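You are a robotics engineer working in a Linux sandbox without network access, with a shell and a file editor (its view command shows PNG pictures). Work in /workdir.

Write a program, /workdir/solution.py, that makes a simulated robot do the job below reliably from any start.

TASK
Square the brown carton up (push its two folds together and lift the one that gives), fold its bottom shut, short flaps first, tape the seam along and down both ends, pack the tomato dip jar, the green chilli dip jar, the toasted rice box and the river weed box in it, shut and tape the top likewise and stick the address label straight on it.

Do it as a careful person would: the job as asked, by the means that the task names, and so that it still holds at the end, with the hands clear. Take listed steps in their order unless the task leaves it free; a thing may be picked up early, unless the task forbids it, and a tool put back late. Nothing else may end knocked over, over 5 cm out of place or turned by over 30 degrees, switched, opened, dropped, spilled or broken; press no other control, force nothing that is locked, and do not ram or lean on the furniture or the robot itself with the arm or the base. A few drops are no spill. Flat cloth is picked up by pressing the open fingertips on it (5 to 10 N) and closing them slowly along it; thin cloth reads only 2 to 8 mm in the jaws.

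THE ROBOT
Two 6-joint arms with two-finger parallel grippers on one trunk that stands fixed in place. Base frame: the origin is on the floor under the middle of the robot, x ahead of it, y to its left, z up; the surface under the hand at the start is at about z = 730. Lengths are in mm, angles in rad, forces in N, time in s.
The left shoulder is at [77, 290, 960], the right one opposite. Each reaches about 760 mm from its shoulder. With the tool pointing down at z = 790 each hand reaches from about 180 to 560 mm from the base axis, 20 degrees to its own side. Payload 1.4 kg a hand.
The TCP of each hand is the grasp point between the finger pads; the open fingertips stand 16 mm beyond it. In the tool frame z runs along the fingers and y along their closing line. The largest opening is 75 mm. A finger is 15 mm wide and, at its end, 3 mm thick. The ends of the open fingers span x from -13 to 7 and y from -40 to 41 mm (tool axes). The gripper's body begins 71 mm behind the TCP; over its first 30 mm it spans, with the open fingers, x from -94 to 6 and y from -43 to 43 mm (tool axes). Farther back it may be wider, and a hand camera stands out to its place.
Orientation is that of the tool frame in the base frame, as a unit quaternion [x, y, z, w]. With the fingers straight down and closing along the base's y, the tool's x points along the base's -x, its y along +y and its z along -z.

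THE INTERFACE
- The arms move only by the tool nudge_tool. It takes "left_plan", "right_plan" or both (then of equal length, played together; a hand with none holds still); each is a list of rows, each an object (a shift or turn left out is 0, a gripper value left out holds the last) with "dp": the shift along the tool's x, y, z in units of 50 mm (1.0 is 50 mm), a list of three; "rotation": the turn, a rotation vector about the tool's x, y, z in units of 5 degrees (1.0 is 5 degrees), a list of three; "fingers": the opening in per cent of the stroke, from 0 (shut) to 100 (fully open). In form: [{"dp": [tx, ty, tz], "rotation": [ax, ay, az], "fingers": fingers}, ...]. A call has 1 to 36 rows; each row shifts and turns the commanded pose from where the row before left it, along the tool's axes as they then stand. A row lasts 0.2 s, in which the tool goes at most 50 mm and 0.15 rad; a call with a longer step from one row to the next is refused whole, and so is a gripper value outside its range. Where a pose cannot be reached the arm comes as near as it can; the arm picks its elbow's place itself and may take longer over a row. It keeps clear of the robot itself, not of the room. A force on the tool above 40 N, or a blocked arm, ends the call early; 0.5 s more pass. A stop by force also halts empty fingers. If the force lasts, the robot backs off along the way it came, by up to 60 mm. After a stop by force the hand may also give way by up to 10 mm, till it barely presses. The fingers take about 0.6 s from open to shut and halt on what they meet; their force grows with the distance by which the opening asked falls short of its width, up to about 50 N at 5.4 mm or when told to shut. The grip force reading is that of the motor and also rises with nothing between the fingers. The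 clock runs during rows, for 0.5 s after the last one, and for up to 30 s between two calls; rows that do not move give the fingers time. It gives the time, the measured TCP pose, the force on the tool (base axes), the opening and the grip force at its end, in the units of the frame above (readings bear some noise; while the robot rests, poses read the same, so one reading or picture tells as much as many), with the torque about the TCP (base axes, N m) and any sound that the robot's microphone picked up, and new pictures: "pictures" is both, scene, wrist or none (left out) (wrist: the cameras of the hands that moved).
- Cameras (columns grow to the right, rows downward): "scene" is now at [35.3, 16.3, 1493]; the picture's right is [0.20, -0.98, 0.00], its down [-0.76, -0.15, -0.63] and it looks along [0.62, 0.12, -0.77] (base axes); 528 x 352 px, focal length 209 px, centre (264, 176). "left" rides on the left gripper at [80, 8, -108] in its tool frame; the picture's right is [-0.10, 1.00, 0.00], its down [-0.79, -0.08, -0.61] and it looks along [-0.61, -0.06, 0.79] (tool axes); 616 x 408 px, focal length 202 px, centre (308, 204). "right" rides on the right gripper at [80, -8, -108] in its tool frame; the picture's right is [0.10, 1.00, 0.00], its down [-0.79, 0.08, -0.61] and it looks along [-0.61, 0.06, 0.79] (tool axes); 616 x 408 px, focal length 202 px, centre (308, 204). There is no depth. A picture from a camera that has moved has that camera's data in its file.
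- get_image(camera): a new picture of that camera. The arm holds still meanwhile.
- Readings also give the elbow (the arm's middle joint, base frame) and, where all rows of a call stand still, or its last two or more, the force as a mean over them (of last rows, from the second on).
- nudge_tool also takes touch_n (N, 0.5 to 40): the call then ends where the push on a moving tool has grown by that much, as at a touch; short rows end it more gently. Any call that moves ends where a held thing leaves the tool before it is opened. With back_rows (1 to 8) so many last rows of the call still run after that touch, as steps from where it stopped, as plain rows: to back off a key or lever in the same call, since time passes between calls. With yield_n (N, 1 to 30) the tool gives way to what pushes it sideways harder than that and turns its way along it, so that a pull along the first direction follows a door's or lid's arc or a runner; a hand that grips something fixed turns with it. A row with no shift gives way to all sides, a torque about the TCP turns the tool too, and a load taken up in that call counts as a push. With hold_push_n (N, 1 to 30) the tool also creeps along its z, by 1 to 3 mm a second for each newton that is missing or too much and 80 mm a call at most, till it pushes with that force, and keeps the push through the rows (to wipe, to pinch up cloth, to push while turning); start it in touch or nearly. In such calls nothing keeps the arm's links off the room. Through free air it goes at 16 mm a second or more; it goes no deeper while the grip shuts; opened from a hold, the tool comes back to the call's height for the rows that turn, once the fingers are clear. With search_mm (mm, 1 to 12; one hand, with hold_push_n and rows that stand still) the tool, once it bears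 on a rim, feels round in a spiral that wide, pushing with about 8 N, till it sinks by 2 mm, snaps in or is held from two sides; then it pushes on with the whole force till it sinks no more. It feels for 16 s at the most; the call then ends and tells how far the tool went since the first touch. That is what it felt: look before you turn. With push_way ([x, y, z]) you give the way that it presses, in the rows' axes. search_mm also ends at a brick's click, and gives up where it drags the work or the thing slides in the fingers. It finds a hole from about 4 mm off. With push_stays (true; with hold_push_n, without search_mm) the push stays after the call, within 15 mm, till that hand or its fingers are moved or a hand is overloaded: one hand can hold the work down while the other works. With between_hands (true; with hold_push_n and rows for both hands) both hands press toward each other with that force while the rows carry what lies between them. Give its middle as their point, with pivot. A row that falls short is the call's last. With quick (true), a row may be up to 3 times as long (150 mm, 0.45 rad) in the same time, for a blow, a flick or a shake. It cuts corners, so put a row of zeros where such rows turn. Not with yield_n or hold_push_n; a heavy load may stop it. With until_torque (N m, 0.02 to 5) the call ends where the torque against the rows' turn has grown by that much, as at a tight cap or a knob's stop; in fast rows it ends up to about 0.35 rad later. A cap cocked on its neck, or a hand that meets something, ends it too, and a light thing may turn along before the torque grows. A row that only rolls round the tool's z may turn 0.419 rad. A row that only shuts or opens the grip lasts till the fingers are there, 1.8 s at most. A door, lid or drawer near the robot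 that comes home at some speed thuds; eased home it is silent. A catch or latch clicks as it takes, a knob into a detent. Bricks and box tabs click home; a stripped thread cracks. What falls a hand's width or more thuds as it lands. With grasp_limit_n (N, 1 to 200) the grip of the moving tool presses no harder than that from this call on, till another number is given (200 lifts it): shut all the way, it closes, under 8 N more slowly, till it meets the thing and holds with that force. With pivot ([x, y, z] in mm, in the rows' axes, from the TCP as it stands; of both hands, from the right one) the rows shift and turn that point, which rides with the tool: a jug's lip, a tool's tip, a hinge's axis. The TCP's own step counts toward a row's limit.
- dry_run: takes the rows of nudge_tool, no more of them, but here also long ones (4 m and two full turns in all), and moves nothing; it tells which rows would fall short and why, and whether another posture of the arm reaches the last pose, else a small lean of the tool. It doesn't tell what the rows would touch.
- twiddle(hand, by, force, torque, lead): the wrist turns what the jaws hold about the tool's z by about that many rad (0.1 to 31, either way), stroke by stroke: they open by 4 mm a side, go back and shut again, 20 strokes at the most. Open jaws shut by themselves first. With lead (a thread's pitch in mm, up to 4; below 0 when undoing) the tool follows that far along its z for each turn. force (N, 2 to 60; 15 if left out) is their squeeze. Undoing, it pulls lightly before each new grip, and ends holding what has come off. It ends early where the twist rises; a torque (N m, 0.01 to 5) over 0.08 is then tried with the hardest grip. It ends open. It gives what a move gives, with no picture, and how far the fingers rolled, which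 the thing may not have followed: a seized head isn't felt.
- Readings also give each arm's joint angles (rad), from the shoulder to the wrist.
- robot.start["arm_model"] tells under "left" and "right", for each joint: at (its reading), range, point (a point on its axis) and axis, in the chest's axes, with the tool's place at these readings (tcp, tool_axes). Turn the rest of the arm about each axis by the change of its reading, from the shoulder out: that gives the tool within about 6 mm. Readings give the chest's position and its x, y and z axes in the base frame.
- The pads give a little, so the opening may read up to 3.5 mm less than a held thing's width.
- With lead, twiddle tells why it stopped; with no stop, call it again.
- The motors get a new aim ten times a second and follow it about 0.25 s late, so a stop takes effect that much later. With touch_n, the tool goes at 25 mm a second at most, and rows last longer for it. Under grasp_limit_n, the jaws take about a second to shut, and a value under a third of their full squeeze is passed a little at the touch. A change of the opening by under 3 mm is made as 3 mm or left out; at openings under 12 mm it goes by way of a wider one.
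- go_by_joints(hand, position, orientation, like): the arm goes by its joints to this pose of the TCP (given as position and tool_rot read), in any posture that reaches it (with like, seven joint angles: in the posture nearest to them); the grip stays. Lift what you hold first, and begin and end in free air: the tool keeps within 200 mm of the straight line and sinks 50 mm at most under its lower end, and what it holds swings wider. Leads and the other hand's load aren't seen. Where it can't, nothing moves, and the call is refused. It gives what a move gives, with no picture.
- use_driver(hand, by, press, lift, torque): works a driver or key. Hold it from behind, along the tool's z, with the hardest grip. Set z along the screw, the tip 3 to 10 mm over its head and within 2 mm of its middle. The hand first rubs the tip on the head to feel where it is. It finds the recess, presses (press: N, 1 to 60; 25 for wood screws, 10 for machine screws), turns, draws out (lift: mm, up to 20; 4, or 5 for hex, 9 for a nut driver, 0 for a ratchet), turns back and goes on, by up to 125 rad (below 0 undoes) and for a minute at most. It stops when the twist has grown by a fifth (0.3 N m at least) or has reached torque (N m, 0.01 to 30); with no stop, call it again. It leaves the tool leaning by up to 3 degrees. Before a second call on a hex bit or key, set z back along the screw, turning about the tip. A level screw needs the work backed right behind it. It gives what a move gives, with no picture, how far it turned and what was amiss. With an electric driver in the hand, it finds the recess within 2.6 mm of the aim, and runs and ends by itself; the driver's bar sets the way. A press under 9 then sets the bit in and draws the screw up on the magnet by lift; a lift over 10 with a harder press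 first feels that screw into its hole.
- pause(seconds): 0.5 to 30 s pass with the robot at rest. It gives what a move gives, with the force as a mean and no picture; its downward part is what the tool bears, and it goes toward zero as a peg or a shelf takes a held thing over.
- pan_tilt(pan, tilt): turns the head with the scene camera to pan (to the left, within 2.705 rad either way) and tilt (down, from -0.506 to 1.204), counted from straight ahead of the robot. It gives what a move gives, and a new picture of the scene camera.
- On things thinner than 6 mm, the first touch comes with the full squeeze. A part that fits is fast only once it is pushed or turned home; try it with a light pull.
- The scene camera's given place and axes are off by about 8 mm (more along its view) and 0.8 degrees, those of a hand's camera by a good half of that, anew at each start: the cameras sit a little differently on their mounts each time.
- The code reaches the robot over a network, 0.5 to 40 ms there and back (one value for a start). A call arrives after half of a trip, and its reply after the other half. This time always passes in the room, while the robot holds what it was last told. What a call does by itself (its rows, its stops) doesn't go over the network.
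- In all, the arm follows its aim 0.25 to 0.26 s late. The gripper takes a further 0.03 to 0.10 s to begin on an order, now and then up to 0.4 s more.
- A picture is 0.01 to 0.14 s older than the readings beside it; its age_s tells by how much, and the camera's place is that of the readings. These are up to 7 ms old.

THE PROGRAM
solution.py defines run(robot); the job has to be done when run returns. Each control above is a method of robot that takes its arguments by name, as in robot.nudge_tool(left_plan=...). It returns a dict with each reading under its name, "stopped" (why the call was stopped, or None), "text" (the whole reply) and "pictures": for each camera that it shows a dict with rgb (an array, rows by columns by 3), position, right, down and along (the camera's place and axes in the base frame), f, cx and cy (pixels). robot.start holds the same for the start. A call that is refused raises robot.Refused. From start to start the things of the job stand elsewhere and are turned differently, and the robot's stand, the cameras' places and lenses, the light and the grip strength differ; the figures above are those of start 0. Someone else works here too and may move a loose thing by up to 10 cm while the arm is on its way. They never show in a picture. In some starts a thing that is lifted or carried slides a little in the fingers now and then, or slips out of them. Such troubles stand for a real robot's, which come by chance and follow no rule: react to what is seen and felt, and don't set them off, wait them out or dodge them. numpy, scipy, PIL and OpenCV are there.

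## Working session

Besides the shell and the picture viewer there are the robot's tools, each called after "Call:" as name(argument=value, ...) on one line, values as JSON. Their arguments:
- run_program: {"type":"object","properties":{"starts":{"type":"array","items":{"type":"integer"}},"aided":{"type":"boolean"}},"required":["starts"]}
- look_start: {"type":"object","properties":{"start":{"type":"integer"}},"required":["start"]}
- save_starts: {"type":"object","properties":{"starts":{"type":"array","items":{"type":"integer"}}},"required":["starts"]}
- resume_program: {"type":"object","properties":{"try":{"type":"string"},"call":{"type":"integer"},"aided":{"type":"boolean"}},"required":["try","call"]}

Start 0 reads:
time: 0.0
left_position: [303.7, 140.8, 959.4]
left_tool_rot: [0.001, 1.0, 0.0, 0.002]
left_ft_force: [-0.8, 0.2, 0.6]
left_moment: [0.02, 0.01, 0.03]
left_grip_width: 75.0
left_grasp_force: 0.0
left_joint angles: [0.506, 0.216, 0.0, 1.665, 1.258, 1.573, 0.506]
left_elbow: [126.9, 262.9, 1217.9]
right_position: [350.3, -182.5, 958.5]
right_tool_rot: [0.001, 1.0, 0.003, -0.001]
right_ft_force: [0.5, 0.3, -0.4]
right_moment: [0.02, 0.0, -0.02]
right_grip_width: 75.0
right_grasp_force: 0.1
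right_joint angles: [0.335, 0.318, 0.0, 1.541, 1.283, 1.564, 0.337]
right_elbow: [157.0, -266.1, 1210.9]
chest position: [-0.1, 0.0, 960.2]
chest axes: [[1.0, 0.0, 0.0], [0.0, 1.0, 0.0], [0.0, 0.0, 1.0]]
head pan, tilt: [0.197, 0.885]
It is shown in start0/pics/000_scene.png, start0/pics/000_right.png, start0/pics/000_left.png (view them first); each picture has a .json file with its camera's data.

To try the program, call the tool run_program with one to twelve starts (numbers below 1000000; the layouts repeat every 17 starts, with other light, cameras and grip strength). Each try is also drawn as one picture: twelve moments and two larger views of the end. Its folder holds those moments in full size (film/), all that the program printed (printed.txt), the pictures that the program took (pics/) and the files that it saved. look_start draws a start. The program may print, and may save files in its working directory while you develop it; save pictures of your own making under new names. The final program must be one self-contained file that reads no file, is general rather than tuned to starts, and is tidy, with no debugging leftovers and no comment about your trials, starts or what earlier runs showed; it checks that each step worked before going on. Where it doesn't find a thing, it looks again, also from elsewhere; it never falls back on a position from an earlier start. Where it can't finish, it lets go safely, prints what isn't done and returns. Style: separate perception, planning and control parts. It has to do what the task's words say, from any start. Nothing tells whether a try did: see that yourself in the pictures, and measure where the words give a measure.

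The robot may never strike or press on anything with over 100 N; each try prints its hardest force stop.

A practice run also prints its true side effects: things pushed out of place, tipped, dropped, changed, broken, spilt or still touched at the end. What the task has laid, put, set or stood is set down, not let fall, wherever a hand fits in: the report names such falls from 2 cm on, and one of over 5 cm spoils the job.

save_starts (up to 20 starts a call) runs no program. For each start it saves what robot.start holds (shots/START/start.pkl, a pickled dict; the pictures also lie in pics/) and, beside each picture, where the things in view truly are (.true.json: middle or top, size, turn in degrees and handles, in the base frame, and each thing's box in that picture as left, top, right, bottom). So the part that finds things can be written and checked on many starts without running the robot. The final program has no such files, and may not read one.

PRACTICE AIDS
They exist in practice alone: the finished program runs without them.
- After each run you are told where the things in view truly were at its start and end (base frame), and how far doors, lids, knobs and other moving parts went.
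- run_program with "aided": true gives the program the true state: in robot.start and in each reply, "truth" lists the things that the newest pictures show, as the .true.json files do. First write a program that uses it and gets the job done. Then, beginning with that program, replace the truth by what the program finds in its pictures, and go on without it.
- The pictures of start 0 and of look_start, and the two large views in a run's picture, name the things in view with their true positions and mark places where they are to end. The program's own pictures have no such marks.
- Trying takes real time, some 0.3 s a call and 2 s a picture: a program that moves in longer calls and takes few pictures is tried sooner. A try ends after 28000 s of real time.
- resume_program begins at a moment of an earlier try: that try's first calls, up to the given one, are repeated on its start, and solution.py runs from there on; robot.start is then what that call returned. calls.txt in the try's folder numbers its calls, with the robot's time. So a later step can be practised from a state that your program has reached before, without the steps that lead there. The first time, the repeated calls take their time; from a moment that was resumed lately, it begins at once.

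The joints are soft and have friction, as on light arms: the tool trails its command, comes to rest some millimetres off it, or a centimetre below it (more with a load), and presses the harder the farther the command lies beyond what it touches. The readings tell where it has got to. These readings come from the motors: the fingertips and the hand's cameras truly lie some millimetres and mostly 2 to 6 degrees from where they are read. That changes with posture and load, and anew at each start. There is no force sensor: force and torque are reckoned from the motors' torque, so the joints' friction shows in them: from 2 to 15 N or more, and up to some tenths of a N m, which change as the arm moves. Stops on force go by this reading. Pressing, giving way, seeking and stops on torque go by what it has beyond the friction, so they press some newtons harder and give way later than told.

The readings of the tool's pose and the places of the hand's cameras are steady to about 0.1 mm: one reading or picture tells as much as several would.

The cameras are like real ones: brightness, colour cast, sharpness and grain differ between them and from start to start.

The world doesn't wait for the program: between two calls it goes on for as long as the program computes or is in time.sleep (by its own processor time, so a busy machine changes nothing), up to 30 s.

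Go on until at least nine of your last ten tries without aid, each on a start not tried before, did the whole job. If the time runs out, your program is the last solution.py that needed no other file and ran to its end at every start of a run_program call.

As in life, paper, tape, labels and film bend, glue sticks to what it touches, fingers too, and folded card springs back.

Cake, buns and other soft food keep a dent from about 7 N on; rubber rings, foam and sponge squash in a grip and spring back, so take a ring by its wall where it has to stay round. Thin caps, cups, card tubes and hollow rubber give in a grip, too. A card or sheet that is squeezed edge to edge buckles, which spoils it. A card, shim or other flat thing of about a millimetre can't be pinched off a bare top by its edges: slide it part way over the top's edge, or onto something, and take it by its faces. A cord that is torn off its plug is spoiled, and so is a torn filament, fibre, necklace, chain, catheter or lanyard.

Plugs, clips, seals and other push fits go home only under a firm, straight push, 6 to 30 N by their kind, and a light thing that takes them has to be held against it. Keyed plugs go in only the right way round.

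```bash
cd /workdir; ls -laR . | head -50; cat start0/pics/*.json; nproc; free -g
```

```text
.:
total 16
drwxr-xr-x  4 agent agent 4096 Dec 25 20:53 .
drwxr-xr-x 22 root  root  4096 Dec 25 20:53 ..
drwxr-xr-x  2 agent agent 4096 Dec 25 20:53 pics
drwxr-xr-x  3 agent agent 4096 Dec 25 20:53 start0

./pics:
total 8
drwxr-xr-x 2 agent agent 4096 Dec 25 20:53 .
drwxr-xr-x 4 agent agent 4096 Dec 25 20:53 ..

./start0:
total 12
drwxr-xr-x 3 agent agent 4096 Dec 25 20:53 .
drwxr-xr-x 4 agent agent 4096 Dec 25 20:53 ..
drwxr-xr-x 2 agent agent 4096 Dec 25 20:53 pics

./start0/pics:
total 980
drwxr-xr-x 2 agent agent   4096 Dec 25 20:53 .
drwxr-xr-x 3 agent agent   4096 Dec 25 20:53 ..
-rw-r--r-- 1 agent agent    197 Jan  1  1970 000_left.json
-rw-r--r-- 1 agent agent 347136 Jan  1  1970 000_left.png
-rw-r--r-- 1 agent agent    197 Jan  1  1970 000_right.json
-rw-r--r-- 1 agent agent 343692 Jan  1  1970 000_right.png
-rw-r--r-- 1 agent agent    193 Jan  1  1970 000_scene.json
-rw-r--r-- 1 agent agent 289432 Jan  1  1970 000_scene.png
{"position": [224.3, 149.5, 1067.7], "right": [0.0984, 0.9952, 0.0028], "down": [0.7848, -0.0793, 0.6146], "along": [0.6118, -0.0582, -0.7889], "f": 202.1, "cx": 308.0, "cy": 204.0, "age_s": 0.042}{"position": [270.5, -189.5, 1066.4], "right": [-0.0964, 0.9953, 0.0077], "down": [0.7878, 0.0716, 0.6118], "along": [0.6084, 0.0651, -0.7909], "f": 202.1, "cx": 308.0, "cy": 204.0, "age_s": 0.041}{"position": [35.3, 16.3, 1493.0], "right": [0.1966, -0.9805, 0.0], "down": [-0.759, -0.1522, -0.6331], "along": [0.6207, 0.1244, -0.7741], "f": 208.9, "cx": 264.0, "cy": 176.0, "age_s": 0.029}2
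               total        used        free      shared  buff/cache   available
Mem:               3           0           3           0           0           3
Swap:              0           0           0
```

View /workdir/start0/pics/000_scene.png

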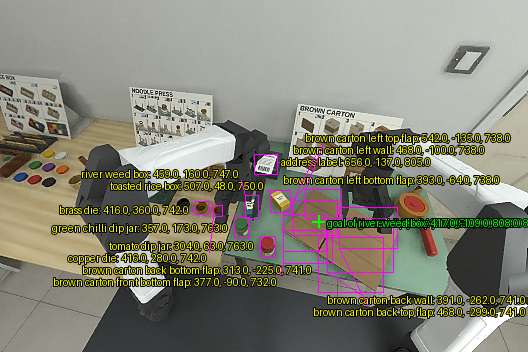

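View /workdir/start0/pics/000_left.png

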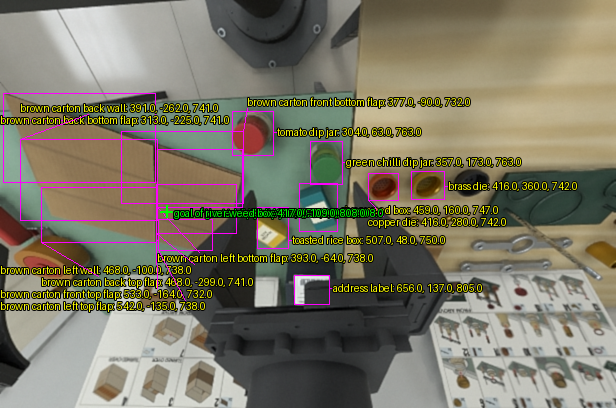

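View /workdir/start0/pics/000_right.png

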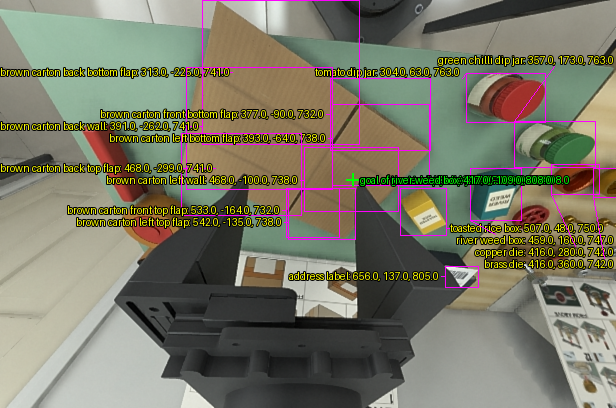

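Call:
save_starts(starts=[0,1,2,3,4,5,6,7,8,9,10,11,12,13,14,15,16])

```text
shots/0: start.pkl, pics/000_scene.true.json, pics/000_right.true.json, pics/000_left.true.json
shots/1: start.pkl, pics/000_scene.true.json, pics/000_right.true.json, pics/000_left.true.json
shots/2: start.pkl, pics/000_scene.true.json, pics/000_right.true.json, pics/000_left.true.json
shots/3: start.pkl, pics/000_scene.true.json, pics/000_right.true.json, pics/000_left.true.json
shots/4: start.pkl, pics/000_scene.true.json, pics/000_right.true.json, pics/000_left.true.json
shots/5: start.pkl, pics/000_scene.true.json, pics/000_right.true.json, pics/000_left.true.json
shots/6: start.pkl, pics/000_scene.true.json, pics/000_right.true.json, pics/000_left.true.json
shots/7: start.pkl, pics/000_scene.true.json, pics/000_right.true.json, pics/000_left.true.json
shots/8: start.pkl, pics/000_scene.true.json, pics/000_right.true.json, pics/000_left.true.json
shots/9: start.pkl, pics/000_scene.true.json, pics/000_right.true.json, pics/000_left.true.json
shots/10: start.pkl, pics/000_scene.true.json, pics/000_right.true.json, pics/000_left.true.json
shots/11: start.pkl, pics/000_scene.true.json, pics/000_right.true.json, pics/000_left.true.json
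shots/12: start.pkl, pics/000_scene.true.json, pics/000_right.true.json, pics/000_left.true.json
shots/13: start.pkl, pics/000_scene.true.json, pics/000_right.true.json, pics/000_left.true.json
shots/14: start.pkl, pics/000_scene.true.json, pics/000_right.true.json, pics/000_left.true.json
shots/15: start.pkl, pics/000_scene.true.json, pics/000_right.true.json, pics/000_left.true.json
shots/16: start.pkl, pics/000_scene.true.json, pics/000_right.true.json, pics/000_left.true.json
```

```bash
cd /workdir; ls -R shots | head -40; cat shots/0/pics/*scene*.true.json; python3 -V; python3 -c "import cv2, scipy, numpy; print(cv2.__version__, scipy.__version__, numpy.__version__)"; pip list 2>/dev/null
```

```text
shots:
0
1
10
11
12
13
14
15
16
2
3
4
5
6
7
8
9

shots/0:
pics
start.pkl

shots/0/pics:
000_left.json
000_left.png
000_left.true.json
000_right.json
000_right.png
000_right.true.json
000_scene.json
000_scene.png
000_scene.true.json

shots/1:
pics
start.pkl

shots/1/pics:
000_left.json
{"time_s": 0.0, "things": [{"name": "tomato dip jar", "centre": [304.0, 63.0, 763.0], "size": [52.0, 52.0, 66.0], "yaw": -94.0, "tilt": 0, "foot_top_z": [730.0, 796.0], "box": [260, 236, 275, 256]}, {"name": "brown carton inside", "top": [417.0, -109.0, 808.0], "size": [198.0, 138.0], "yaw": -115.0}, {"name": "green chilli dip jar", "centre": [357.0, 173.0, 763.0], "size": [52.0, 52.0, 66.0], "yaw": 62.0, "tilt": 0, "foot_top_z": [730.0, 796.0], "box": [234, 217, 249, 237]}, {"name": "toasted rice box", "centre": [507.0, 48.0, 750.0], "size": [45.0, 75.0, 40.0], "yaw": -45.0, "tilt": 0, "foot_top_z": [730.0, 770.0], "box": [270, 190, 290, 212]}, {"name": "river weed box", "centre": [459.0, 160.0, 747.0], "size": [45.0, 85.0, 35.0], "yaw": -69.0, "tilt": 0, "foot_top_z": [730.0, 765.0],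 "box": [245, 195, 258, 218]}, {"name": "address label", "centre": [656.0, 137.0, 805.0], "size": [76.0, 114.0, 0.0], "yaw": -94.0, "tilt": 0, "foot_top_z": [804.0, 806.0], "box": [254, 154, 277, 174]}, {"name": "brown carton back bottom flap", "centre": [313.0, -225.0, 741.0], "handles": [[271.0, -243.0, 741.0]], "moves": "turns", "axis": [-0.43, -0.9, 0.0], "pivot": [347.0, -242.0, 741.0], "now": 0.0, "shut_open": [90.0, 0.0], "box": [318, 237, 383, 292]}, {"name": "brown carton back wall", "centre": [391.0, -262.0, 741.0], "moves": "turns", "axis": [-0.9, 0.43, 0.0], "pivot": [345.0, -357.0, 739.0], "now": 178.0, "shut_open": [90.0, 0.0], "box": [327, 218, 393, 272]}, {"name": "brown carton front bottom flap", "centre": [377.0, -90.0, 732.0], "handles": [[365.0, -46.0, 732.0]], "moves": "turns", "axis": [0.43, 0.9, 0.0], "pivot": [411.0, -106.0, 732.0], "now": 0.0, "shut_open": [90.0, 0.0], "box": [283, 230, 332, 263]}, {"name": "brown carton left bottom flap", "centre": [393.0, -64.0, 738.0], "handles": [[356.0, -73.0, 739.0]], "moves": "turns", "axis": [-0.43, -0.9, 0.03], "pivot": [428.0, -81.0, 738.0], "now": 0.0, "shut_open": [90.0, 0.0], "box": [283, 215, 326, 251]}, {"name": "brown carton left wall", "centre": [468.0, -100.0, 738.0], "moves": "turns", "axis": [-0.9, 0.43, 0.0], "pivot": [436.0, -167.0, 739.0], "now": 2.0, "shut_open": [90.0, 0.0], "box": [293, 200, 337, 235]}, {"name": "brown carton back top flap", "centre": [468.0, -299.0, 741.0], "handles": [[495.0, -312.0, 741.0]], "moves": "turns", "axis": [0.43, 0.9, 0.0], "pivot": [434.0, -283.0, 741.0], "now": 0.0, "shut_open": [90.0, 0.0], "box": [339, 207, 397, 248]}, {"name": "copper die", "centre": [416.0, 280.0, 742.0], "size": [52.0, 52.0, 24.0], "yaw": -90.0, "tilt": 0, "foot_top_z": [730.0, 754.0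], "box": [213, 205, 222, 216]}, {"name": "brown carton front top flap", "centre": [533.0, -164.0, 732.0], "handles": [[560.0, -177.0, 732.0]], "moves": "turns", "axis": [-0.43, -0.9, 0.0], "pivot": [498.0, -148.0, 732.0], "now": 0.0, "shut_open": [90.0, 0.0]}, {"name": "brown carton left top flap", "centre": [542.0, -135.0, 738.0], "handles": [[569.0, -148.0, 738.0]], "moves": "turns", "axis": [0.43, 0.9, -0.03], "pivot": [508.0, -119.0, 738.0], "now": 0.0, "shut_open": [90.0, 0.0], "box": [305, 189, 341, 218]}, {"name": "brass die", "centre": [416.0, 360.0, 742.0], "size": [52.0, 52.0, 24.0], "yaw": -90.0, "tilt": 0, "foot_top_z": [730.0, 754.0], "box": [195, 201, 208, 214]}]}Python 3.13.15
4.12.0 1.16.1 2.3.5
```

```bash
cd /workdir; cat > summ.py <<'E'
import json,glob,pickle
for s in range(17):
    d={}
    for c in ['scene','left','right']:
        for t in json.load(open(f'shots/{s}/pics/000_{c}.true.json'))['things']:
            d[t['name']]=t
    print('==',s)
    for k,t in sorted(d.items()):
        t=dict(t);t.pop('box',None);t.pop('name')
        if s<2 or 'flap' not in k: print('  ',k,t)
E
python3 summ.py | cut -c1-260 | head -150; python3 -c "
import pickle
d=pickle.load(open('shots/0/start.pkl','rb'))
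for k,v in d.items():
    if k!='pictures': print(k,repr(v))
"
```

```text
== 0
   address label {'centre': [656.0, 137.0, 805.0], 'size': [76.0, 114.0, 0.0], 'yaw': -94.0, 'tilt': 0, 'foot_top_z': [804.0, 806.0]}
   brass die {'centre': [416.0, 360.0, 742.0], 'size': [52.0, 52.0, 24.0], 'yaw': -90.0, 'tilt': 0, 'foot_top_z': [730.0, 754.0]}
   brown carton back bottom flap {'centre': [313.0, -225.0, 741.0], 'handles': [[271.0, -243.0, 741.0]], 'moves': 'turns', 'axis': [-0.43, -0.9, 0.0], 'pivot': [347.0, -242.0, 741.0], 'now': 0.0, 'shut_open': [90.0, 0.0]}
   brown carton back top flap {'centre': [468.0, -299.0, 741.0], 'handles': [[495.0, -312.0, 741.0]], 'moves': 'turns', 'axis': [0.43, 0.9, 0.0], 'pivot': [434.0, -283.0, 741.0], 'now': 0.0, 'shut_open': [90.0, 0.0]}
   brown carton back wall {'centre': [391.0, -262.0, 741.0], 'moves': 'turns', 'axis': [-0.9, 0.43, 0.0], 'pivot': [345.0, -357.0, 739.0], 'now': 178.0, 'shut_open': [90.0, 0.0]}
   brown carton front bottom flap {'centre': [377.0, -90.0, 732.0], 'handles': [[365.0, -46.0, 732.0]], 'moves': 'turns', 'axis': [0.43, 0.9, 0.0], 'pivot': [411.0, -106.0, 732.0], 'now': 0.0, 'shut_open': [90.0, 0.0]}
   brown carton front top flap {'centre': [533.0, -164.0, 732.0], 'handles': [[560.0, -177.0, 732.0]], 'moves': 'turns', 'axis': [-0.43, -0.9, 0.0], 'pivot': [498.0, -148.0, 732.0], 'now': 0.0, 'shut_open': [90.0, 0.0]}
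   brown carton inside {'top': [417.0, -109.0, 808.0], 'size': [198.0, 138.0], 'yaw': -115.0}
   brown carton left bottom flap {'centre': [393.0, -64.0, 738.0], 'handles': [[356.0, -73.0, 739.0]], 'moves': 'turns', 'axis': [-0.43, -0.9, 0.03], 'pivot': [428.0, -81.0, 738.0], 'now': 0.0, 'shut_open': [90.0, 0.0]}
   brown carton left top flap {'centre': [542.0, -135.0, 738.0], 'handles': [[569.0, -148.0, 738.0]], 'moves': 'turns', 'axis': [0.43, 0.9, -0.03], 'pivot': [508.0, -119.0, 738.0], 'now': 0.0, 'shut_open': [90.0, 0.0]}
   brown carton left wall {'centre': [468.0, -100.0, 738.0], 'moves': 'turns', 'axis': [-0.9, 0.43, 0.0], 'pivot': [436.0, -167.0, 739.0], 'now': 2.0, 'shut_open': [90.0, 0.0]}
   copper die {'centre': [416.0, 280.0, 742.0], 'size': [52.0, 52.0, 24.0], 'yaw': -90.0, 'tilt': 0, 'foot_top_z': [730.0, 754.0]}
   green chilli dip jar {'centre': [357.0, 173.0, 763.0], 'size': [52.0, 52.0, 66.0], 'yaw': 62.0, 'tilt': 0, 'foot_top_z': [730.0, 796.0]}
   river weed box {'centre': [459.0, 160.0, 747.0], 'size': [45.0, 85.0, 35.0], 'yaw': -69.0, 'tilt': 0, 'foot_top_z': [730.0, 765.0]}
   toasted rice box {'centre': [507.0, 48.0, 750.0], 'size': [45.0, 75.0, 40.0], 'yaw': -45.0, 'tilt': 0, 'foot_top_z': [730.0, 770.0]}
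   tomato dip jar {'centre': [304.0, 63.0, 763.0], 'size': [52.0, 52.0, 66.0], 'yaw': -94.0, 'tilt': 0, 'foot_top_z': [730.0, 796.0]}
== 1
   address label {'centre': [646.0, 74.0, 805.0], 'size': [76.0, 114.0, 0.0], 'yaw': -97.0, 'tilt': 0, 'foot_top_z': [804.0, 806.0]}
   black die {'centre': [466.0, 390.0, 742.0], 'size': [52.0, 52.0, 24.0], 'yaw': -90.0, 'tilt': 0, 'foot_top_z': [730.0, 754.0]}
   brass die {'centre': [466.0, 310.0, 742.0], 'size': [52.0, 52.0, 24.0], 'yaw': -90.0, 'tilt': 0, 'foot_top_z': [730.0, 754.0]}
   brown carton {'centre': [456.0, -158.0, 732.0], 'size': [210.0, 96.0, 4.0], 'yaw': -71.0, 'tilt': 0, 'foot_top_z': [730.0, 733.0]}
   brown carton back bottom flap {'centre': [424.0, -328.0, 741.0], 'handles': [[407.0, -370.0, 741.0]], 'moves': 'turns', 'axis': [0.33, -0.94, 0.0], 'pivot': [460.0, -315.0, 741.0], 'now': 0.0, 'shut_open': [90.0, 0.0]}
   brown carton back wall {'centre': [505.0, -299.0, 741.0], 'moves': 'turns', 'axis': [-0.94, -0.33, 0.0], 'pivot': [540.0, -398.0, 739.0], 'now': 178.0, 'shut_open': [90.0, 0.0]}
   brown carton front bottom flap {'centre': [375.0, -186.0, 732.0], 'handles': [[335.0, -164.0, 732.0]], 'moves': 'turns', 'axis': [-0.33, 0.94, 0.0], 'pivot': [411.0, -174.0, 732.0], 'now': 0.0, 'shut_open': [90.0, 0.0]}
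   brown carton front top flap {'centre': [538.0, -129.0, 732.0], 'handles': [[566.0, -120.0, 732.0]], 'moves': 'turns', 'axis': [0.33, -0.94, 0.0], 'pivot': [502.0, -142.0, 732.0], 'now': 0.0, 'shut_open': [90.0, 0.0]}
   brown carton inside {'top': [416.0, -172.0, 808.0], 'size': [198.0, 138.0], 'yaw': -71.0}
   brown carton left bottom flap {'centre': [368.0, -156.0, 738.0], 'handles': [[348.0, -189.0, 739.0]], 'moves': 'turns', 'axis': [0.33, -0.94, 0.03], 'pivot': [404.0, -144.0, 738.0], 'now': 0.0, 'shut_open': [90.0, 0.0]}
   brown carton left top flap {'centre': [524.0, -102.0, 738.0], 'handles': [[552.0, -92.0, 738.0]], 'moves': 'turns', 'axis': [-0.33, 0.94, -0.03], 'pivot': [488.0, -115.0, 738.0], 'now': 0.0, 'shut_open': [90.0, 0.0]}
   brown carton left wall {'centre': [446.0, -129.0, 738.0], 'moves': 'turns', 'axis': [-0.94, -0.33, 0.0], 'pivot': [471.0, -200.0, 739.0], 'now': 2.0, 'shut_open': [90.0, 0.0]}
   green chilli dip jar {'centre': [379.0, 140.0, 763.0], 'size': [52.0, 52.0, 66.0], 'yaw': -137.0, 'tilt': 0, 'foot_top_z': [730.0, 796.0]}
   river weed box {'centre': [504.0, 117.0, 747.0], 'size': [45.0, 85.0, 35.0], 'yaw': -79.0, 'tilt': 0, 'foot_top_z': [730.0, 765.0]}
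   toasted rice box {'centre': [542.0, 31.0, 750.0], 'size': [45.0, 75.0, 40.0], 'yaw': -97.0, 'tilt': 0, 'foot_top_z': [730.0, 770.0]}
   tomato dip jar {'centre': [393.0, 34.0, 763.0], 'size': [52.0, 52.0, 66.0], 'yaw': -55.0, 'tilt': 0, 'foot_top_z': [730.0, 796.0]}
== 2
   address label {'centre': [672.0, -19.0, 805.0], 'size': [76.0, 114.0, 0.0], 'yaw': -135.0, 'tilt': 0, 'foot_top_z': [804.0, 806.0]}
   brown carton back wall {'centre': [300.0, -191.0, 741.0], 'moves': 'turns', 'axis': [-0.71, 0.7, 0.0], 'pivot': [227.0, -266.0, 739.0], 'now': 178.0, 'shut_open': [90.0, 0.0]}
   brown carton inside {'top': [375.0, -54.0, 808.0], 'size': [198.0, 138.0], 'yaw': -134.0}
   brown carton left wall {'centre': [427.0, -62.0, 738.0], 'moves': 'turns', 'axis': [-0.71, 0.7, 0.0], 'pivot': [374.0, -116.0, 739.0], 'now': 2.0, 'shut_open': [90.0, 0.0]}
   copper die {'centre': [669.0, 222.0, 742.0], 'size': [52.0, 52.0, 24.0], 'yaw': -135.0, 'tilt': 0, 'foot_top_z': [730.0, 754.0]}
   green chilli dip jar {'centre': [502.0, 207.0, 763.0], 'size': [52.0, 52.0, 66.0], 'yaw': -170.0, 'tilt': 0, 'foot_top_z': [730.0, 796.0]}
   red tape gun {'centre': [208.0, -338.0, 759.0], 'size': [307.0, 125.0, 58.0], 'yaw': -38.0, 'tilt': 0, 'foot_top_z': [730.0, 788.0], 'handles': [[124.0, -294.0, 759.0]]}
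   river weed box {'centre': [588.0, 36.0, 747.0], 'size': [45.0, 85.0, 35.0], 'yaw': -48.0, 'tilt': 0, 'foot_top_z': [730.0, 765.0]}
   toasted rice box {'centre': [480.0, 70.0, 750.0], 'size': [45.0, 75.0, 40.0], 'yaw': 54.0, 'tilt': 0, 'foot_top_z': [730.0, 770.0]}
   tomato dip jar {'centre': [557.0, 136.0, 763.0], 'size': [52.0, 52.0, 66.0], 'yaw': 172.0, 'tilt': 0, 'foot_top_z': [730.0, 796.0]}
== 3
   address label {'centre': [617.0, 96.0, 805.0], 'size': [76.0, 114.0, 0.0], 'yaw': -82.0, 'tilt': 0, 'foot_top_z': [804.0, 806.0]}
   brass die {'centre': [466.0, 360.0, 742.0], 'size': [52.0, 52.0, 24.0], 'yaw': -90.0, 'tilt': 0, 'foot_top_z': [730.0, 754.0]}
   brown carton back wall {'centre': [541.0, -286.0, 741.0], 'moves': 'turns', 'axis': [-0.99, -0.12, 0.0], 'pivot': [553.0, -390.0, 739.0], 'now': 178.0, 'shut_open': [90.0, 0.0]}
   brown carton inside {'top': [481.0, -142.0, 808.0], 'size': [198.0, 138.0], 'yaw': -83.0}
   brown carton left wall {'centre': [520.0, -107.0, 738.0], 'moves': 'turns', 'axis': [-0.99, -0.12, 0.0], 'pivot': [529.0, -182.0, 739.0], 'now': 2.0, 'shut_open': [90.0, 0.0]}
   copper die {'centre': [466.0, 280.0, 742.0], 'size': [52.0, 52.0, 24.0], 'yaw': -90.0, 'tilt': 0, 'foot_top_z': [730.0, 754.0]}
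   green chilli dip jar {'centre': [373.0, 153.0, 763.0], 'size': [52.0, 52.0, 66.0], 'yaw': 174.0, 'tilt': 0, 'foot_top_z': [730.0, 796.0]}
   hand wheel {'centre': [561.0, 280.0, 737.0], 'size': [58.0, 58.0, 14.0], 'yaw': -90.0, 'tilt': 0, 'foot_top_z': [730.0, 744.0]}
   label feeder {'centre': [642.0, 100.0, 767.0], 'size': [120.0, 118.0, 75.0], 'yaw': -82.0, 'tilt': 0, 'foot_top_z': [730.0, 805.0]}
   river weed box {'centre': [474.0, 148.0, 747.0], 'size': [45.0, 85.0, 35.0], 'yaw': -88.0, 'tilt': 0, 'foot_top_z': [730.0, 765.0]}
   toasted rice box {'centre': [674.0, -26.0, 750.0], 'size': [45.0, 75.0, 40.0], 'yaw': 97.0, 'tilt': 0, 'foot_top_z': [730.0, 770.0]}
   tomato dip jar {'centre': [425.0, 74.0, 763.0], 'size': [52.0, 52.0, 66.0], 'yaw': -155.0, 'tilt': 0, 'foot_top_z': [730.0, 796.0]}
== 4
   address label {'centre': [690.0, 48.0, 805.0], 'size': [76.0, 114.0, 0.0], 'yaw': -82.0, 'tilt': 0, 'foot_top_z': [804.0, 806.0]}
   black die {'centre': [516.0, 390.0, 742.0], 'size': [52.0, 52.0, 24.0], 'yaw': -90.0, 'tilt': 0, 'foot_top_z': [730.0, 754.0]}
   brass die {'centre': [516.0, 310.0, 742.0], 'size': [52.0, 52.0, 24.0], 'yaw': -90.0, 'tilt': 0, 'foot_top_z': [730.0, 754.0]}
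   brown carton {'centre': [504.0, -125.0, 732.0], 'size': [210.0, 96.0, 4.0], 'yaw': -82.0, 'tilt': 0, 'foot_top_z': [730.0, 733.0]}
   brown carton back wall {'centre': [525.0, -273.0, 741.0], 'moves': 'turns', 'axis': [-0.99, -0.14, 0.0], 'pivot': [541.0, -377.0, 739.0], 'now': 178.0, 'shut_open': [90.0, 0.0]}
   brown carton inside {'top': [462.0, -131.0, 808.0], 'size': [198.0, 138.0], 'yaw': -82.0}
   brown carton left wall {'centre': [499.0, -95.0, 738.0], 'moves': 'turns', 'axis': [-0.99, -0.14, 0.0], 'pivot': [510.0, -170.0, 739.0], 'now': 2.0, 'shut_open': [90.0, 0.0]}
   copper die {'centre': [516.0, 230.0, 742.0], 'size': [52.0, 52.0, 24.0], 'yaw': -90.0, 'tilt': 0, 'foot_top_z': [730.0, 754.0]}
   green chilli dip jar {'centre': [457.0, 36.0, 763.0], 'size': [52.0, 52.0, 66.0], 'yaw': -118.0, 'tilt': 0, 'foot_top_z': [730.0, 796.0]}
   river weed box {'centre': [583.0, 68.0, 747.0], 'size': [45.0, 85.0, 35.0], 'yaw': -80.0, 'tilt': 0, 'foot_top_z': [730.0, 765.0]}
   toasted rice box {'centre': [697.0, -185.0, 750.0], 'size': [45.0, 75.0, 40.0], 'yaw': 14.0, 'tilt': 0, 'foot_top_z': [730.0, 770.0]}
   tomato dip jar {'centre': [374.0, 17.0, 763.0], 'size': [52.0, 52.0, 66.0], 'yaw': -14.0, 'tilt': 0, 'foot_top_z': [730.0, 796.0]}
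== 5
   address label {'centre': [736.0, 132.0, 805.0], 'size': [76.0, 114.0, 0.0], 'yaw': -97.0, 'tilt': 0, 'foot_top_z': [804.0, 806.0]}
   black die {'centre': [516.0, 440.0, 742.0], 'size': [52.0, 52.0, 24.0], 'yaw': -90.0, 'tilt': 0, 'foot_top_z': [730.0, 754.0]}
   brass die {'centre': [516.0, 360.0, 742.0], 'size': [52.0, 52.0, 24.0], 'yaw': -90.0, 'tilt': 0, 'foot_top_z': [730.0, 754.0]}
   brown carton {'centre': [442.0, -131.0, 732.0], 'size': [210.0, 96.0, 4.0], 'yaw': -83.0, 'tilt': 0, 'foot_top_z': [730.0, 733.0]}
   brown carton back wall {'centre': [461.0, -280.0, 741.0], 'moves': 'turns', 'axis': [-0.99, -0.13, 0.0], 'pivot': [475.0, -384.0, 739.0], 'now': 178.0, 'shut_open': [90.0, 0.0]}
   brown carton inside {'top': [400.0, -136.0, 808.0], 'size': [198.0, 138.0], 'yaw': -83.0}
   brown carton left wall {'centre': [438.0, -101.0, 738.0], 'moves': 'turns', 'axis': [-0.99, -0.13, 0.0], 'pivot': [448.0, -175.0, 739.0], 'now': 2.0, 'shut_open': [90.0, 0.0]}
   green chilli dip jar {'centre': [381.0, 132.0, 763.0], 'size': [52.0, 52.0, 66.0], 'yaw': -157.0, 'tilt': 0, 'foot_top_z': [730.0, 796.0]}
   river weed box {'centre': [582.0, 121.0, 747.0], 'size': [45.0, 85.0, 35.0], 'yaw': -123.0, 'tilt': 0, 'foot_top_z': [730.0, 765.0]}
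   toasted rice box {'centre': [627.0, 25.0, 750.0], 'size': [45.0, 75.0, 40.0], 'yaw': 73.0, 'tilt': 0, 'foot_top_z': [730.0, 770.0]}
   tomato dip jar {'centre': [474.0, 133.0, 763.0], 'size': [52.0, 52.0, 66.0], 'yaw': -75.0, 'tilt': 0, 'foot_top_z': [730.0, 796.0]}
== 6
   address label {'centre': [710.0, 74.0, 805.0], 'size': [76.0, 114.0, 0.0], 'yaw': -90.0, 'tilt': 0, 'foot_top_z': [804.0, 806.0]}
   brass die {'centre': [516.0, 310.0, 742.0], 'size': [52.0, 52.0, 24.0], 'yaw': -90.0, 'tilt': 0, 'foot_top_z': [730.0, 754.0]}
   brown carton back wall {'centre': [498.0, -316.0, 741.0], 'moves': 'turns', 'axis': [-1.0, 0.06, 0.0], 'pivot': [491.0, -421.0, 739.0], 'now': 178.0, 'shut_open': [90.0, 0.0]}
   brown carton inside {'top': [466.0, -164.0, 808.0], 'size': [198.0, 138.0], 'yaw': -94.0}
   brown carton left wall {'centre': [510.0, -136.0, 738.0], 'moves': 'turns', 'axis': [-1.0, 0.06, 0.0], 'pivot': [505.0, -211.0, 739.0], 'now': 2.0, 'shut_open': [90.0, 0.0]}
   copper die {'centre': [516.0, 230.0, 742.0], 'size': [52.0, 52.0, 24.0], 'yaw': -90.0, 'tilt': 0, 'foot_top_z': [730.0, 754.0]}
   green chilli dip jar {'centre': [428.0, 117.0, 763.0], 'size': [52.0, 52.0, 66.0], 'yaw': -171.0, 'tilt': 0, 'foot_top_z': [730.0, 796.0]}
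   river weed box {'centre': [553.0, 143.0, 747.0], 'size': [45.0, 85.0, 35.0], 'yaw': -113.0, 'tilt': 0, 'foot_top_z': [730.0, 765.0]}
   toasted rice box {'centre': [609.0, 23.0, 750.0], 'size': [45.0, 75.0, 40.0], 'yaw': -126.0, 'tilt': 0, 'foot_top_z': [730.0, 770.0]}
   tomato dip jar {'centre': [419.0, 20.0, 763.0], 'size': [52.0, 52.0, 66.0], 'yaw': 50.0, 'tilt': 0, 'foot_top_z': [730.0, 796.0]}
== 7
   address label {'centre': [644.0, 84.0, 805.0], 'size': [76.0, 114.0, 0.0], 'yaw': -97.0, 'tilt': 0, 'foot_top_z': [804.0, 806.0]}
   brass die {'centre': [466.0, 310.0, 742.0], 'size': [52.0, 52.0, 24.0], 'yaw': -90.0, 'tilt': 0, 'foot_top_z': [730.0, 754.0]}
   brown carton {'centre': [448.0, -171.0, 732.0], 'size': [210.0, 96.0, 4.0], 'yaw': -102.0, 'tilt': 0, 'foot_top_z': [730.0, 733.0]}
   brown carton back wall {'centre': [418.0, -318.0, 741.0], 'moves': 'turns', 'axis': [-0.98, 0.2, 0.0], 'pivot': [397.0, -421.0, 739.0], 'now': 178.0, 'shut_open': [90.0, 0.0]}
   brown carton inside {'top': [406.0, -163.0, 808.0], 'size': [198.0, 138.0], 'yaw': -102.0}
   brown carton left wall {'centre': [454.0, -142.0, 738.0], 'moves': 'turns', 'axis': [-0.98, 0.2, 0.0], 'pivot': [439.0, -215.0, 739.0], 'now': 2.0, 'shut_open': [90.0, 0.0]}
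   copper die {'centre': [466.0, 230.0, 742.0], 'size': [52.0, 52.0, 24.0], 'yaw': -90.0, 'tilt': 0, 'foot_top_z': [730.0, 754.0]}
   green chilli dip jar {'centre': [409.0, 99.0, 763.0], 'size': [52.0, 52.0, 66.0], 'yaw': 19.0, 'tilt': 0, 'foot_top_z': [730.0, 796.0]}
   hand wheel {'centre': [561.0, 230.0, 737.0], 'size': [58.0, 58.0, 14.0], 'yaw': -90.0, 'tilt': 0, 'foot_top_z': [730.0, 744.0]}
   river weed box {'centre': [537.0, 59.0, 747.0], 'size': [45.0, 85.0, 35.0], 'yaw': 116.0, 'tilt': 0, 'foot_top_z': [730.0, 765.0]}
   toasted rice box {'centre': [584.0, -31.0, 750.0], 'size': [45.0, 75.0, 40.0], 'yaw': -93.0, 'tilt': 0, 'foot_top_z': [730.0, 770.0]}
   tomato dip jar {'centre': [390.0, 7.0, 763.0], 'size': [52.0, 52.0, 66.0], 'yaw': -179.0, 'tilt': 0, 'foot_top_z': [730.0, 796.0]}
== 8
   address label {'centre': [695.0, 117.0, 805.0], 'size': [76.0, 114.0, 0.0], 'yaw': -74.0, 'tilt': 0, 'foot_top_z': [804.0, 806.0]}
   brass die {'centre': [466.0, 360.0, 742.0], 'size': [52.0, 52.0, 24.0], 'yaw': -90.0, 'tilt': 0, 'foot_top_z': [730.0, 754.0]}
   brown carton back wall {'centre': [463.0, -268.0, 741.0], 'moves': 'turns', 'axis': [-0.83, 0.55, 0.0], 'pivot': [405.0, -356.0, 739.0], 'now': 178.0, 'shut_open': [90.0, 0.0]}
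   brown carton inside {'top': [511.0, -120.0, 808.0], 'size': [198.0, 138.0], 'yaw': -124.0}
   brown carton left wall {'centre': [563.0, -118.0, 738.0], 'moves': 'turns', 'axis': [-0.83, 0.55, 0.0], 'pivot': [521.0, -181.0, 739.0], 'now': 2.0, 'shut_open': [90.0, 0.0]}
   copper die {'centre': [466.0, 280.0, 742.0], 'size': [52.0, 52.0, 24.0], 'yaw': -90.0, 'tilt': 0, 'foot_top_z': [730.0, 754.0]}
   green chilli dip jar {'centre': [360.0, -62.0, 763.0], 'size': [52.0, 52.0, 66.0], 'yaw': 80.0, 'tilt': 0, 'foot_top_z': [730.0, 796.0]}
   river weed box {'centre': [544.0, 153.0, 747.0], 'size': [45.0, 85.0, 35.0], 'yaw': -171.0, 'tilt': 0, 'foot_top_z': [730.0, 765.0]}
   toasted rice box {'centre': [393.0, 167.0, 750.0], 'size': [45.0, 75.0, 40.0], 'yaw': -78.0, 'tilt': 0, 'foot_top_z': [730.0, 770.0]}
   tomato dip jar {'centre': [387.0, 80.0, 763.0], 'size': [52.0, 52.0, 66.0], 'yaw': -70.0, 'tilt': 0, 'foot_top_z': [730.0, 796.0]}
== 9
   address label {'centre': [660.0, 124.0, 805.0], 'size': [76.0, 114.0, 0.0], 'yaw': -90.0, 'tilt': 0, 'foot_top_z': [804.0, 806.0]}
   black die {'centre': [466.0, 440.0, 742.0], 'size': [52.0, 52.0, 24.0], 'yaw': -90.0, 'tilt': 0, 'foot_top_z': [730.0, 754.0]}
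   brass die {'centre': [466.0, 360.0, 742.0], 'size': [52.0, 52.0, 24.0], 'yaw': -90.0, 'tilt': 0, 'foot_top_z': [730.0, 754.0]}
   brown carton {'centre': [495.0, -106.0, 732.0], 'size': [210.0, 96.0, 4.0], 'yaw': -90.0, 'tilt': 0, 'foot_top_z': [730.0, 733.0]}
   brown carton inside {'top': [453.0, -106.0, 808.0], 'size': [198.0, 138.0], 'yaw': -90.0}
   brown carton left wall {'centre': [495.0, -76.0, 738.0], 'moves': 'turns', 'axis': [-1.0, 0.0, 0.0], 'pivot': [495.0, -151.0, 739.0], 'now': 2.0, 'shut_open': [90.0, 0.0]}
   copper die {'centre': [466.0, 280.0, 742.0], 'size': [52.0, 52.0, 24.0], 'yaw': -90.0, 'tilt': 0, 'foot_top_z': [730.0, 754.0]}
   green chilli dip jar {'centre': [665.0, 9.0, 763.0], 'size': [52.0, 52.0, 66.0], 'yaw': 110.0, 'tilt': 0, 'foot_top_z': [730.0, 796.0]}
   noodle press base {'centre': [518.0, 630.0, 818.0], 'size': [250.0, 130.0, 176.0], 'yaw': -90.0, 'tilt': 0, 'foot_top_z': [730.0, 906.0]}
   river weed box {'centre': [488.0, 149.0, 747.0], 'size': [45.0, 85.0, 35.0], 'yaw': -91.0, 'tilt': 0, 'foot_top_z': [730.0, 765.0]}
   toasted rice box {'centre': [557.0, 68.0, 750.0], 'size': [45.0, 75.0, 40.0], 'yaw': 3.0, 'tilt': 0, 'foot_top_z': [730.0, 770.0]}
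   tomato dip jar {'centre': [373.0, 111.0, 763.0], 'size': [52.0, 52.0, 66.0], 'yaw': -58.0, 'tilt': 0, 'foot_top_z': [730.0, 796.0]}
   wing nut {'centre': [561.0, 440.0, 740.0], 'size': [42.0, 18.0, 20.0], 'yaw': -90.0, 'tilt': 0, 'foot_top_z': [730.0, 750.0]}
== 10
   address label {'centre': [589.0, 92.0, 805.0], 'size': [76.0, 114.0, 0.0], 'yaw': -86.0, 'tilt': 0, 'foot_top_z': [804.0, 806.0]}
   brown carton {'centre': [426.0, -116.0, 732.0], 'size': [210.0, 96.0, 4.0], 'yaw': -83.0, 'tilt': 0, 'foot_top_z': [730.0, 733.0]}
   brown carton back wall {'centre': [443.0, -264.0, 741.0], 'moves': 'turns', 'axis': [-0.99, -0.12, 0.0], 'pivot': [455.0, -369.0, 739.0], 'now': 178.0, 'shut_open': [90.0, 0.0]}
   brown carton inside {'top': [384.0, -120.0, 808.0], 'size': [198.0, 138.0], 'yaw': -83.0}
   brown carton left wall {'centre': [422.0, -86.0, 738.0], 'moves': 'turns', 'axis': [-0.99, -0.12, 0.0], 'pivot': [431.0, -160.0, 739.0], 'now': 2.0, 'shut_open': [90.0, 0.0]}
   copper die {'centre': [416.0, 280.0, 742.0], 'size': [52.0, 52.0, 24.0], 'yaw': -90.0, 'tilt': 0, 'foot_top_z': [730.0, 754.0]}
   green chilli dip jar {'centre': [367.0, 161.0, 763.0], 'size': [52.0, 52.0, 66.0], 'yaw': 76.0, 'tilt': 0, 'foot_top_z': [730.0, 796.0]}
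   river weed box {'centre': [491.0, 151.0, 747.0], 'size': [45.0, 85.0, 35.0], 'yaw': -38.0, 'tilt': 0, 'foot_top_z': [730.0, 765.0]}
   toasted rice box {'centre': [422.0, 60.0, 750.0], 'size': [45.0, 75.0, 40.0], 'yaw': 99.0, 'tilt': 0, 'foot_top_z': [730.0, 770.0]}
   tomato dip jar {'centre': [320.0, 80.0, 763.0], 'size': [52.0, 52.0, 66.0], 'yaw': -3.0, 'tilt': 0, 'foot_top_z': [730.0, 796.0]}
== 11
   address label {'centre': [669.0, 131.0, 805.0], 'size': [76.0, 114.0, 0.0], 'yaw': -85.0, 'tilt': 0, 'foot_top_z': [804.0, 806.0]}
   black die {'centre': [466.0, 440.0, 742.0], 'size': [52.0, 52.0, 24.0], 'yaw': -90.0, 'tilt': 0, 'foot_top_z': [730.0, 754.0]}
   brown carton {'centre': [400.0, -66.0, 732.0], 'size': [210.0, 96.0, 4.0], 'yaw': -88.0, 'tilt': 0, 'foot_top_z': [730.0, 733.0]}
   brown carton back wall {'centre': [405.0, -216.0, 741.0], 'moves': 'turns', 'axis': [-1.0, -0.04, 0.0], 'pivot': [409.0, -321.0, 739.0], 'now': 178.0, 'shut_open': [90.0, 0.0]}
   brown carton inside {'top': [358.0, -68.0, 808.0], 'size': [198.0, 138.0], 'yaw': -88.0}
   brown carton left wall {'centre': [399.0, -36.0, 738.0], 'moves': 'turns', 'axis': [-1.0, -0.04, 0.0], 'pivot': [401.0, -111.0, 739.0], 'now': 2.0, 'shut_open': [90.0, 0.0]}
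stopped None
text 'time: 0.0\nleft_position: [303.7, 140.8, 959.4]\nleft_tool_rot: [0.001, 1.0, 0.0, 0.002]\nleft_ft_force: [-0.8, 0.2, 0.6]\nleft_moment: [0.02, 0.01, 0.03]\nleft_grip_width: 75.0\nleft_grasp_force: 0.0\nleft_joint angles: [0.506, 0.216, 0.0, 1.665, 1.258, 1.573, 0.506]\nleft_elbow: [126.9, 262.9, 1217.9]\nright_position: [350.3, -182.5, 958.5]\nright_tool_rot: [0.001, 1.0, 0.003, -0.001]\nright_ft_force: [0.5, 0.3, -0.4]\nright_moment: [0.02, 0.0, -0.02]\nright_grip_width: 75.0\nright_grasp_force: 0.1\nright_joint angles: [0.335, 0.318, 0.0, 1.541, 1.283, 1.564, 0.337]\nright_elbow: [157.0, -266.1, 1210.9]\nchest position: [-0.1, 0.0, 960.2]\nchest axes: [[1.0, 0.0, 0.0], [0.0, 1.0, 0.0], [0.0, 0.0, 1.0]]\nhead pan, tilt: [0.197, 0.885]'
time 0.0
left_position [303.7, 140.8, 959.4]
left_tool_rot [0.001, 1.0, 0.0, 0.002]
left_ft_force [-0.8, 0.2, 0.6]
left_moment [0.02, 0.01, 0.03]
left_grip_width 75.0
left_grasp_force 0.0
left_joint angles [0.506, 0.216, 0.0, 1.665, 1.258, 1.573, 0.506]
left_elbow [126.9, 262.9, 1217.9]
right_position [350.3, -182.5, 958.5]
right_tool_rot [0.001, 1.0, 0.003, -0.001]
right_ft_force [0.5, 0.3, -0.4]
right_moment [0.02, 0.0, -0.02]
right_grip_width 75.0
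right_grasp_force 0.1
right_joint angles [0.335, 0.318, 0.0, 1.541, 1.283, 1.564, 0.337]
right_elbow [157.0, -266.1, 1210.9]
chest position [-0.1, 0.0, 960.2]
chest axes [[1.0, 0.0, 0.0], [0.0, 1.0, 0.0], [0.0, 0.0, 1.0]]
head pan, tilt [0.197, 0.885]
arm_model {'left': {'at': [0.50702, 0.21625, 0.0, 1.66557, 1.25768, 1.57289, 0.50527], 'range': [[-2.58309, 3.01942], [-1.53589, 2.05949], [0.0, 0.0], [0.03491, 3.05433], [-1.53589, 1.53589], [0.03491, 3.10669], [-2.05949, 2.05949]], 'point': [[60.0, 300.0, -40.9], [77.5, 290.3, 0.0], [77.5, 290.3, 0.0], [127.0, 262.8, 257.8], [347.0, 140.6, 240.0], [381.6, 121.4, 166.0], [347.2, 140.6, 130.7]], 'axis': [[0.0, 0.0, -1.0], [0.4855, 0.8742, 0.0], [0.0, 0.0, 0.0], [0.4855, 0.8742, 0.0], [0.4855, 0.8742, 0.0], [0.8742, -0.4855, 0.002], [-0.0027, -0.0009, 1.0]], 'slides': [False, False, False, False, False, False, False], 'tcp': [303.6, 140.8, -0.4], 'tool_axes': [[-1.0, 0.0016, -0.0027], [0.0016, 1.0, 0.0009], [0.0027, 0.0009, -1.0]]}, 'right': {'at': [0.33493, 0.31782, 0.0, 1.54113, 1.28247, 1.56434, 0.33667], 'range': [[-2.58309, 3.01942], [-1.53589, 2.05949], [0.0, 0.0], [0.03491, 3.05433], [-1.53589, 1.53589], [0.03491, 3.10669], [-2.05949, 2.05949]], 'point': [[60.0, -300.0, -40.9], [78.9, -293.4, 0.0], [78.9, -293.4, 0.0], [156.8, -266.3, 250.8], [394.7, -183.4, 238.7], [432.1, -170.5, 164.7], [394.7, -183.2, 129.4]], 'axis': [[0.0, 0.0, 1.0], [-0.3288, 0.9444, 0.0], [0.0, 0.0, 0.0], [-0.3288, 0.9444, 0.0], [-0.3288, 0.9444, 0.0], [-0.9444, -0.3288, -0.0003], [-0.0019, 0.0062, -1.0]], 'slides': [False, False, False, False, False, False, False], 'tcp': [350.4, -182.4, -1.5], 'tool_axes': [[-1.0, 0.0016, 0.0019], [0.0017, 1.0, 0.0062], [-0.0019, 0.0062, -1.0]]}}Exception ignored on flushing sys.stdout:
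BrokenPipeError: [Errno 32] Broken pipe
```

```bash
cd /workdir; python3 -c "
from PIL import Image
ims=[Image.open(f'shots/{s}/pics/000_scene.png') for s in range(17)]
W=Image.new('RGB',(528*3,352*3))
for i in range(9): W.paste(ims[i],((i%3)*528,(i//3)*352))
W.save('pics/a.png')
W=Image.new('RGB',(528*3,352*3))
for i in range(8): W.paste(ims[i+9],((i%3)*528,(i//3)*352))
W.save('pics/b.png')
"
```

```text
(no output)
```

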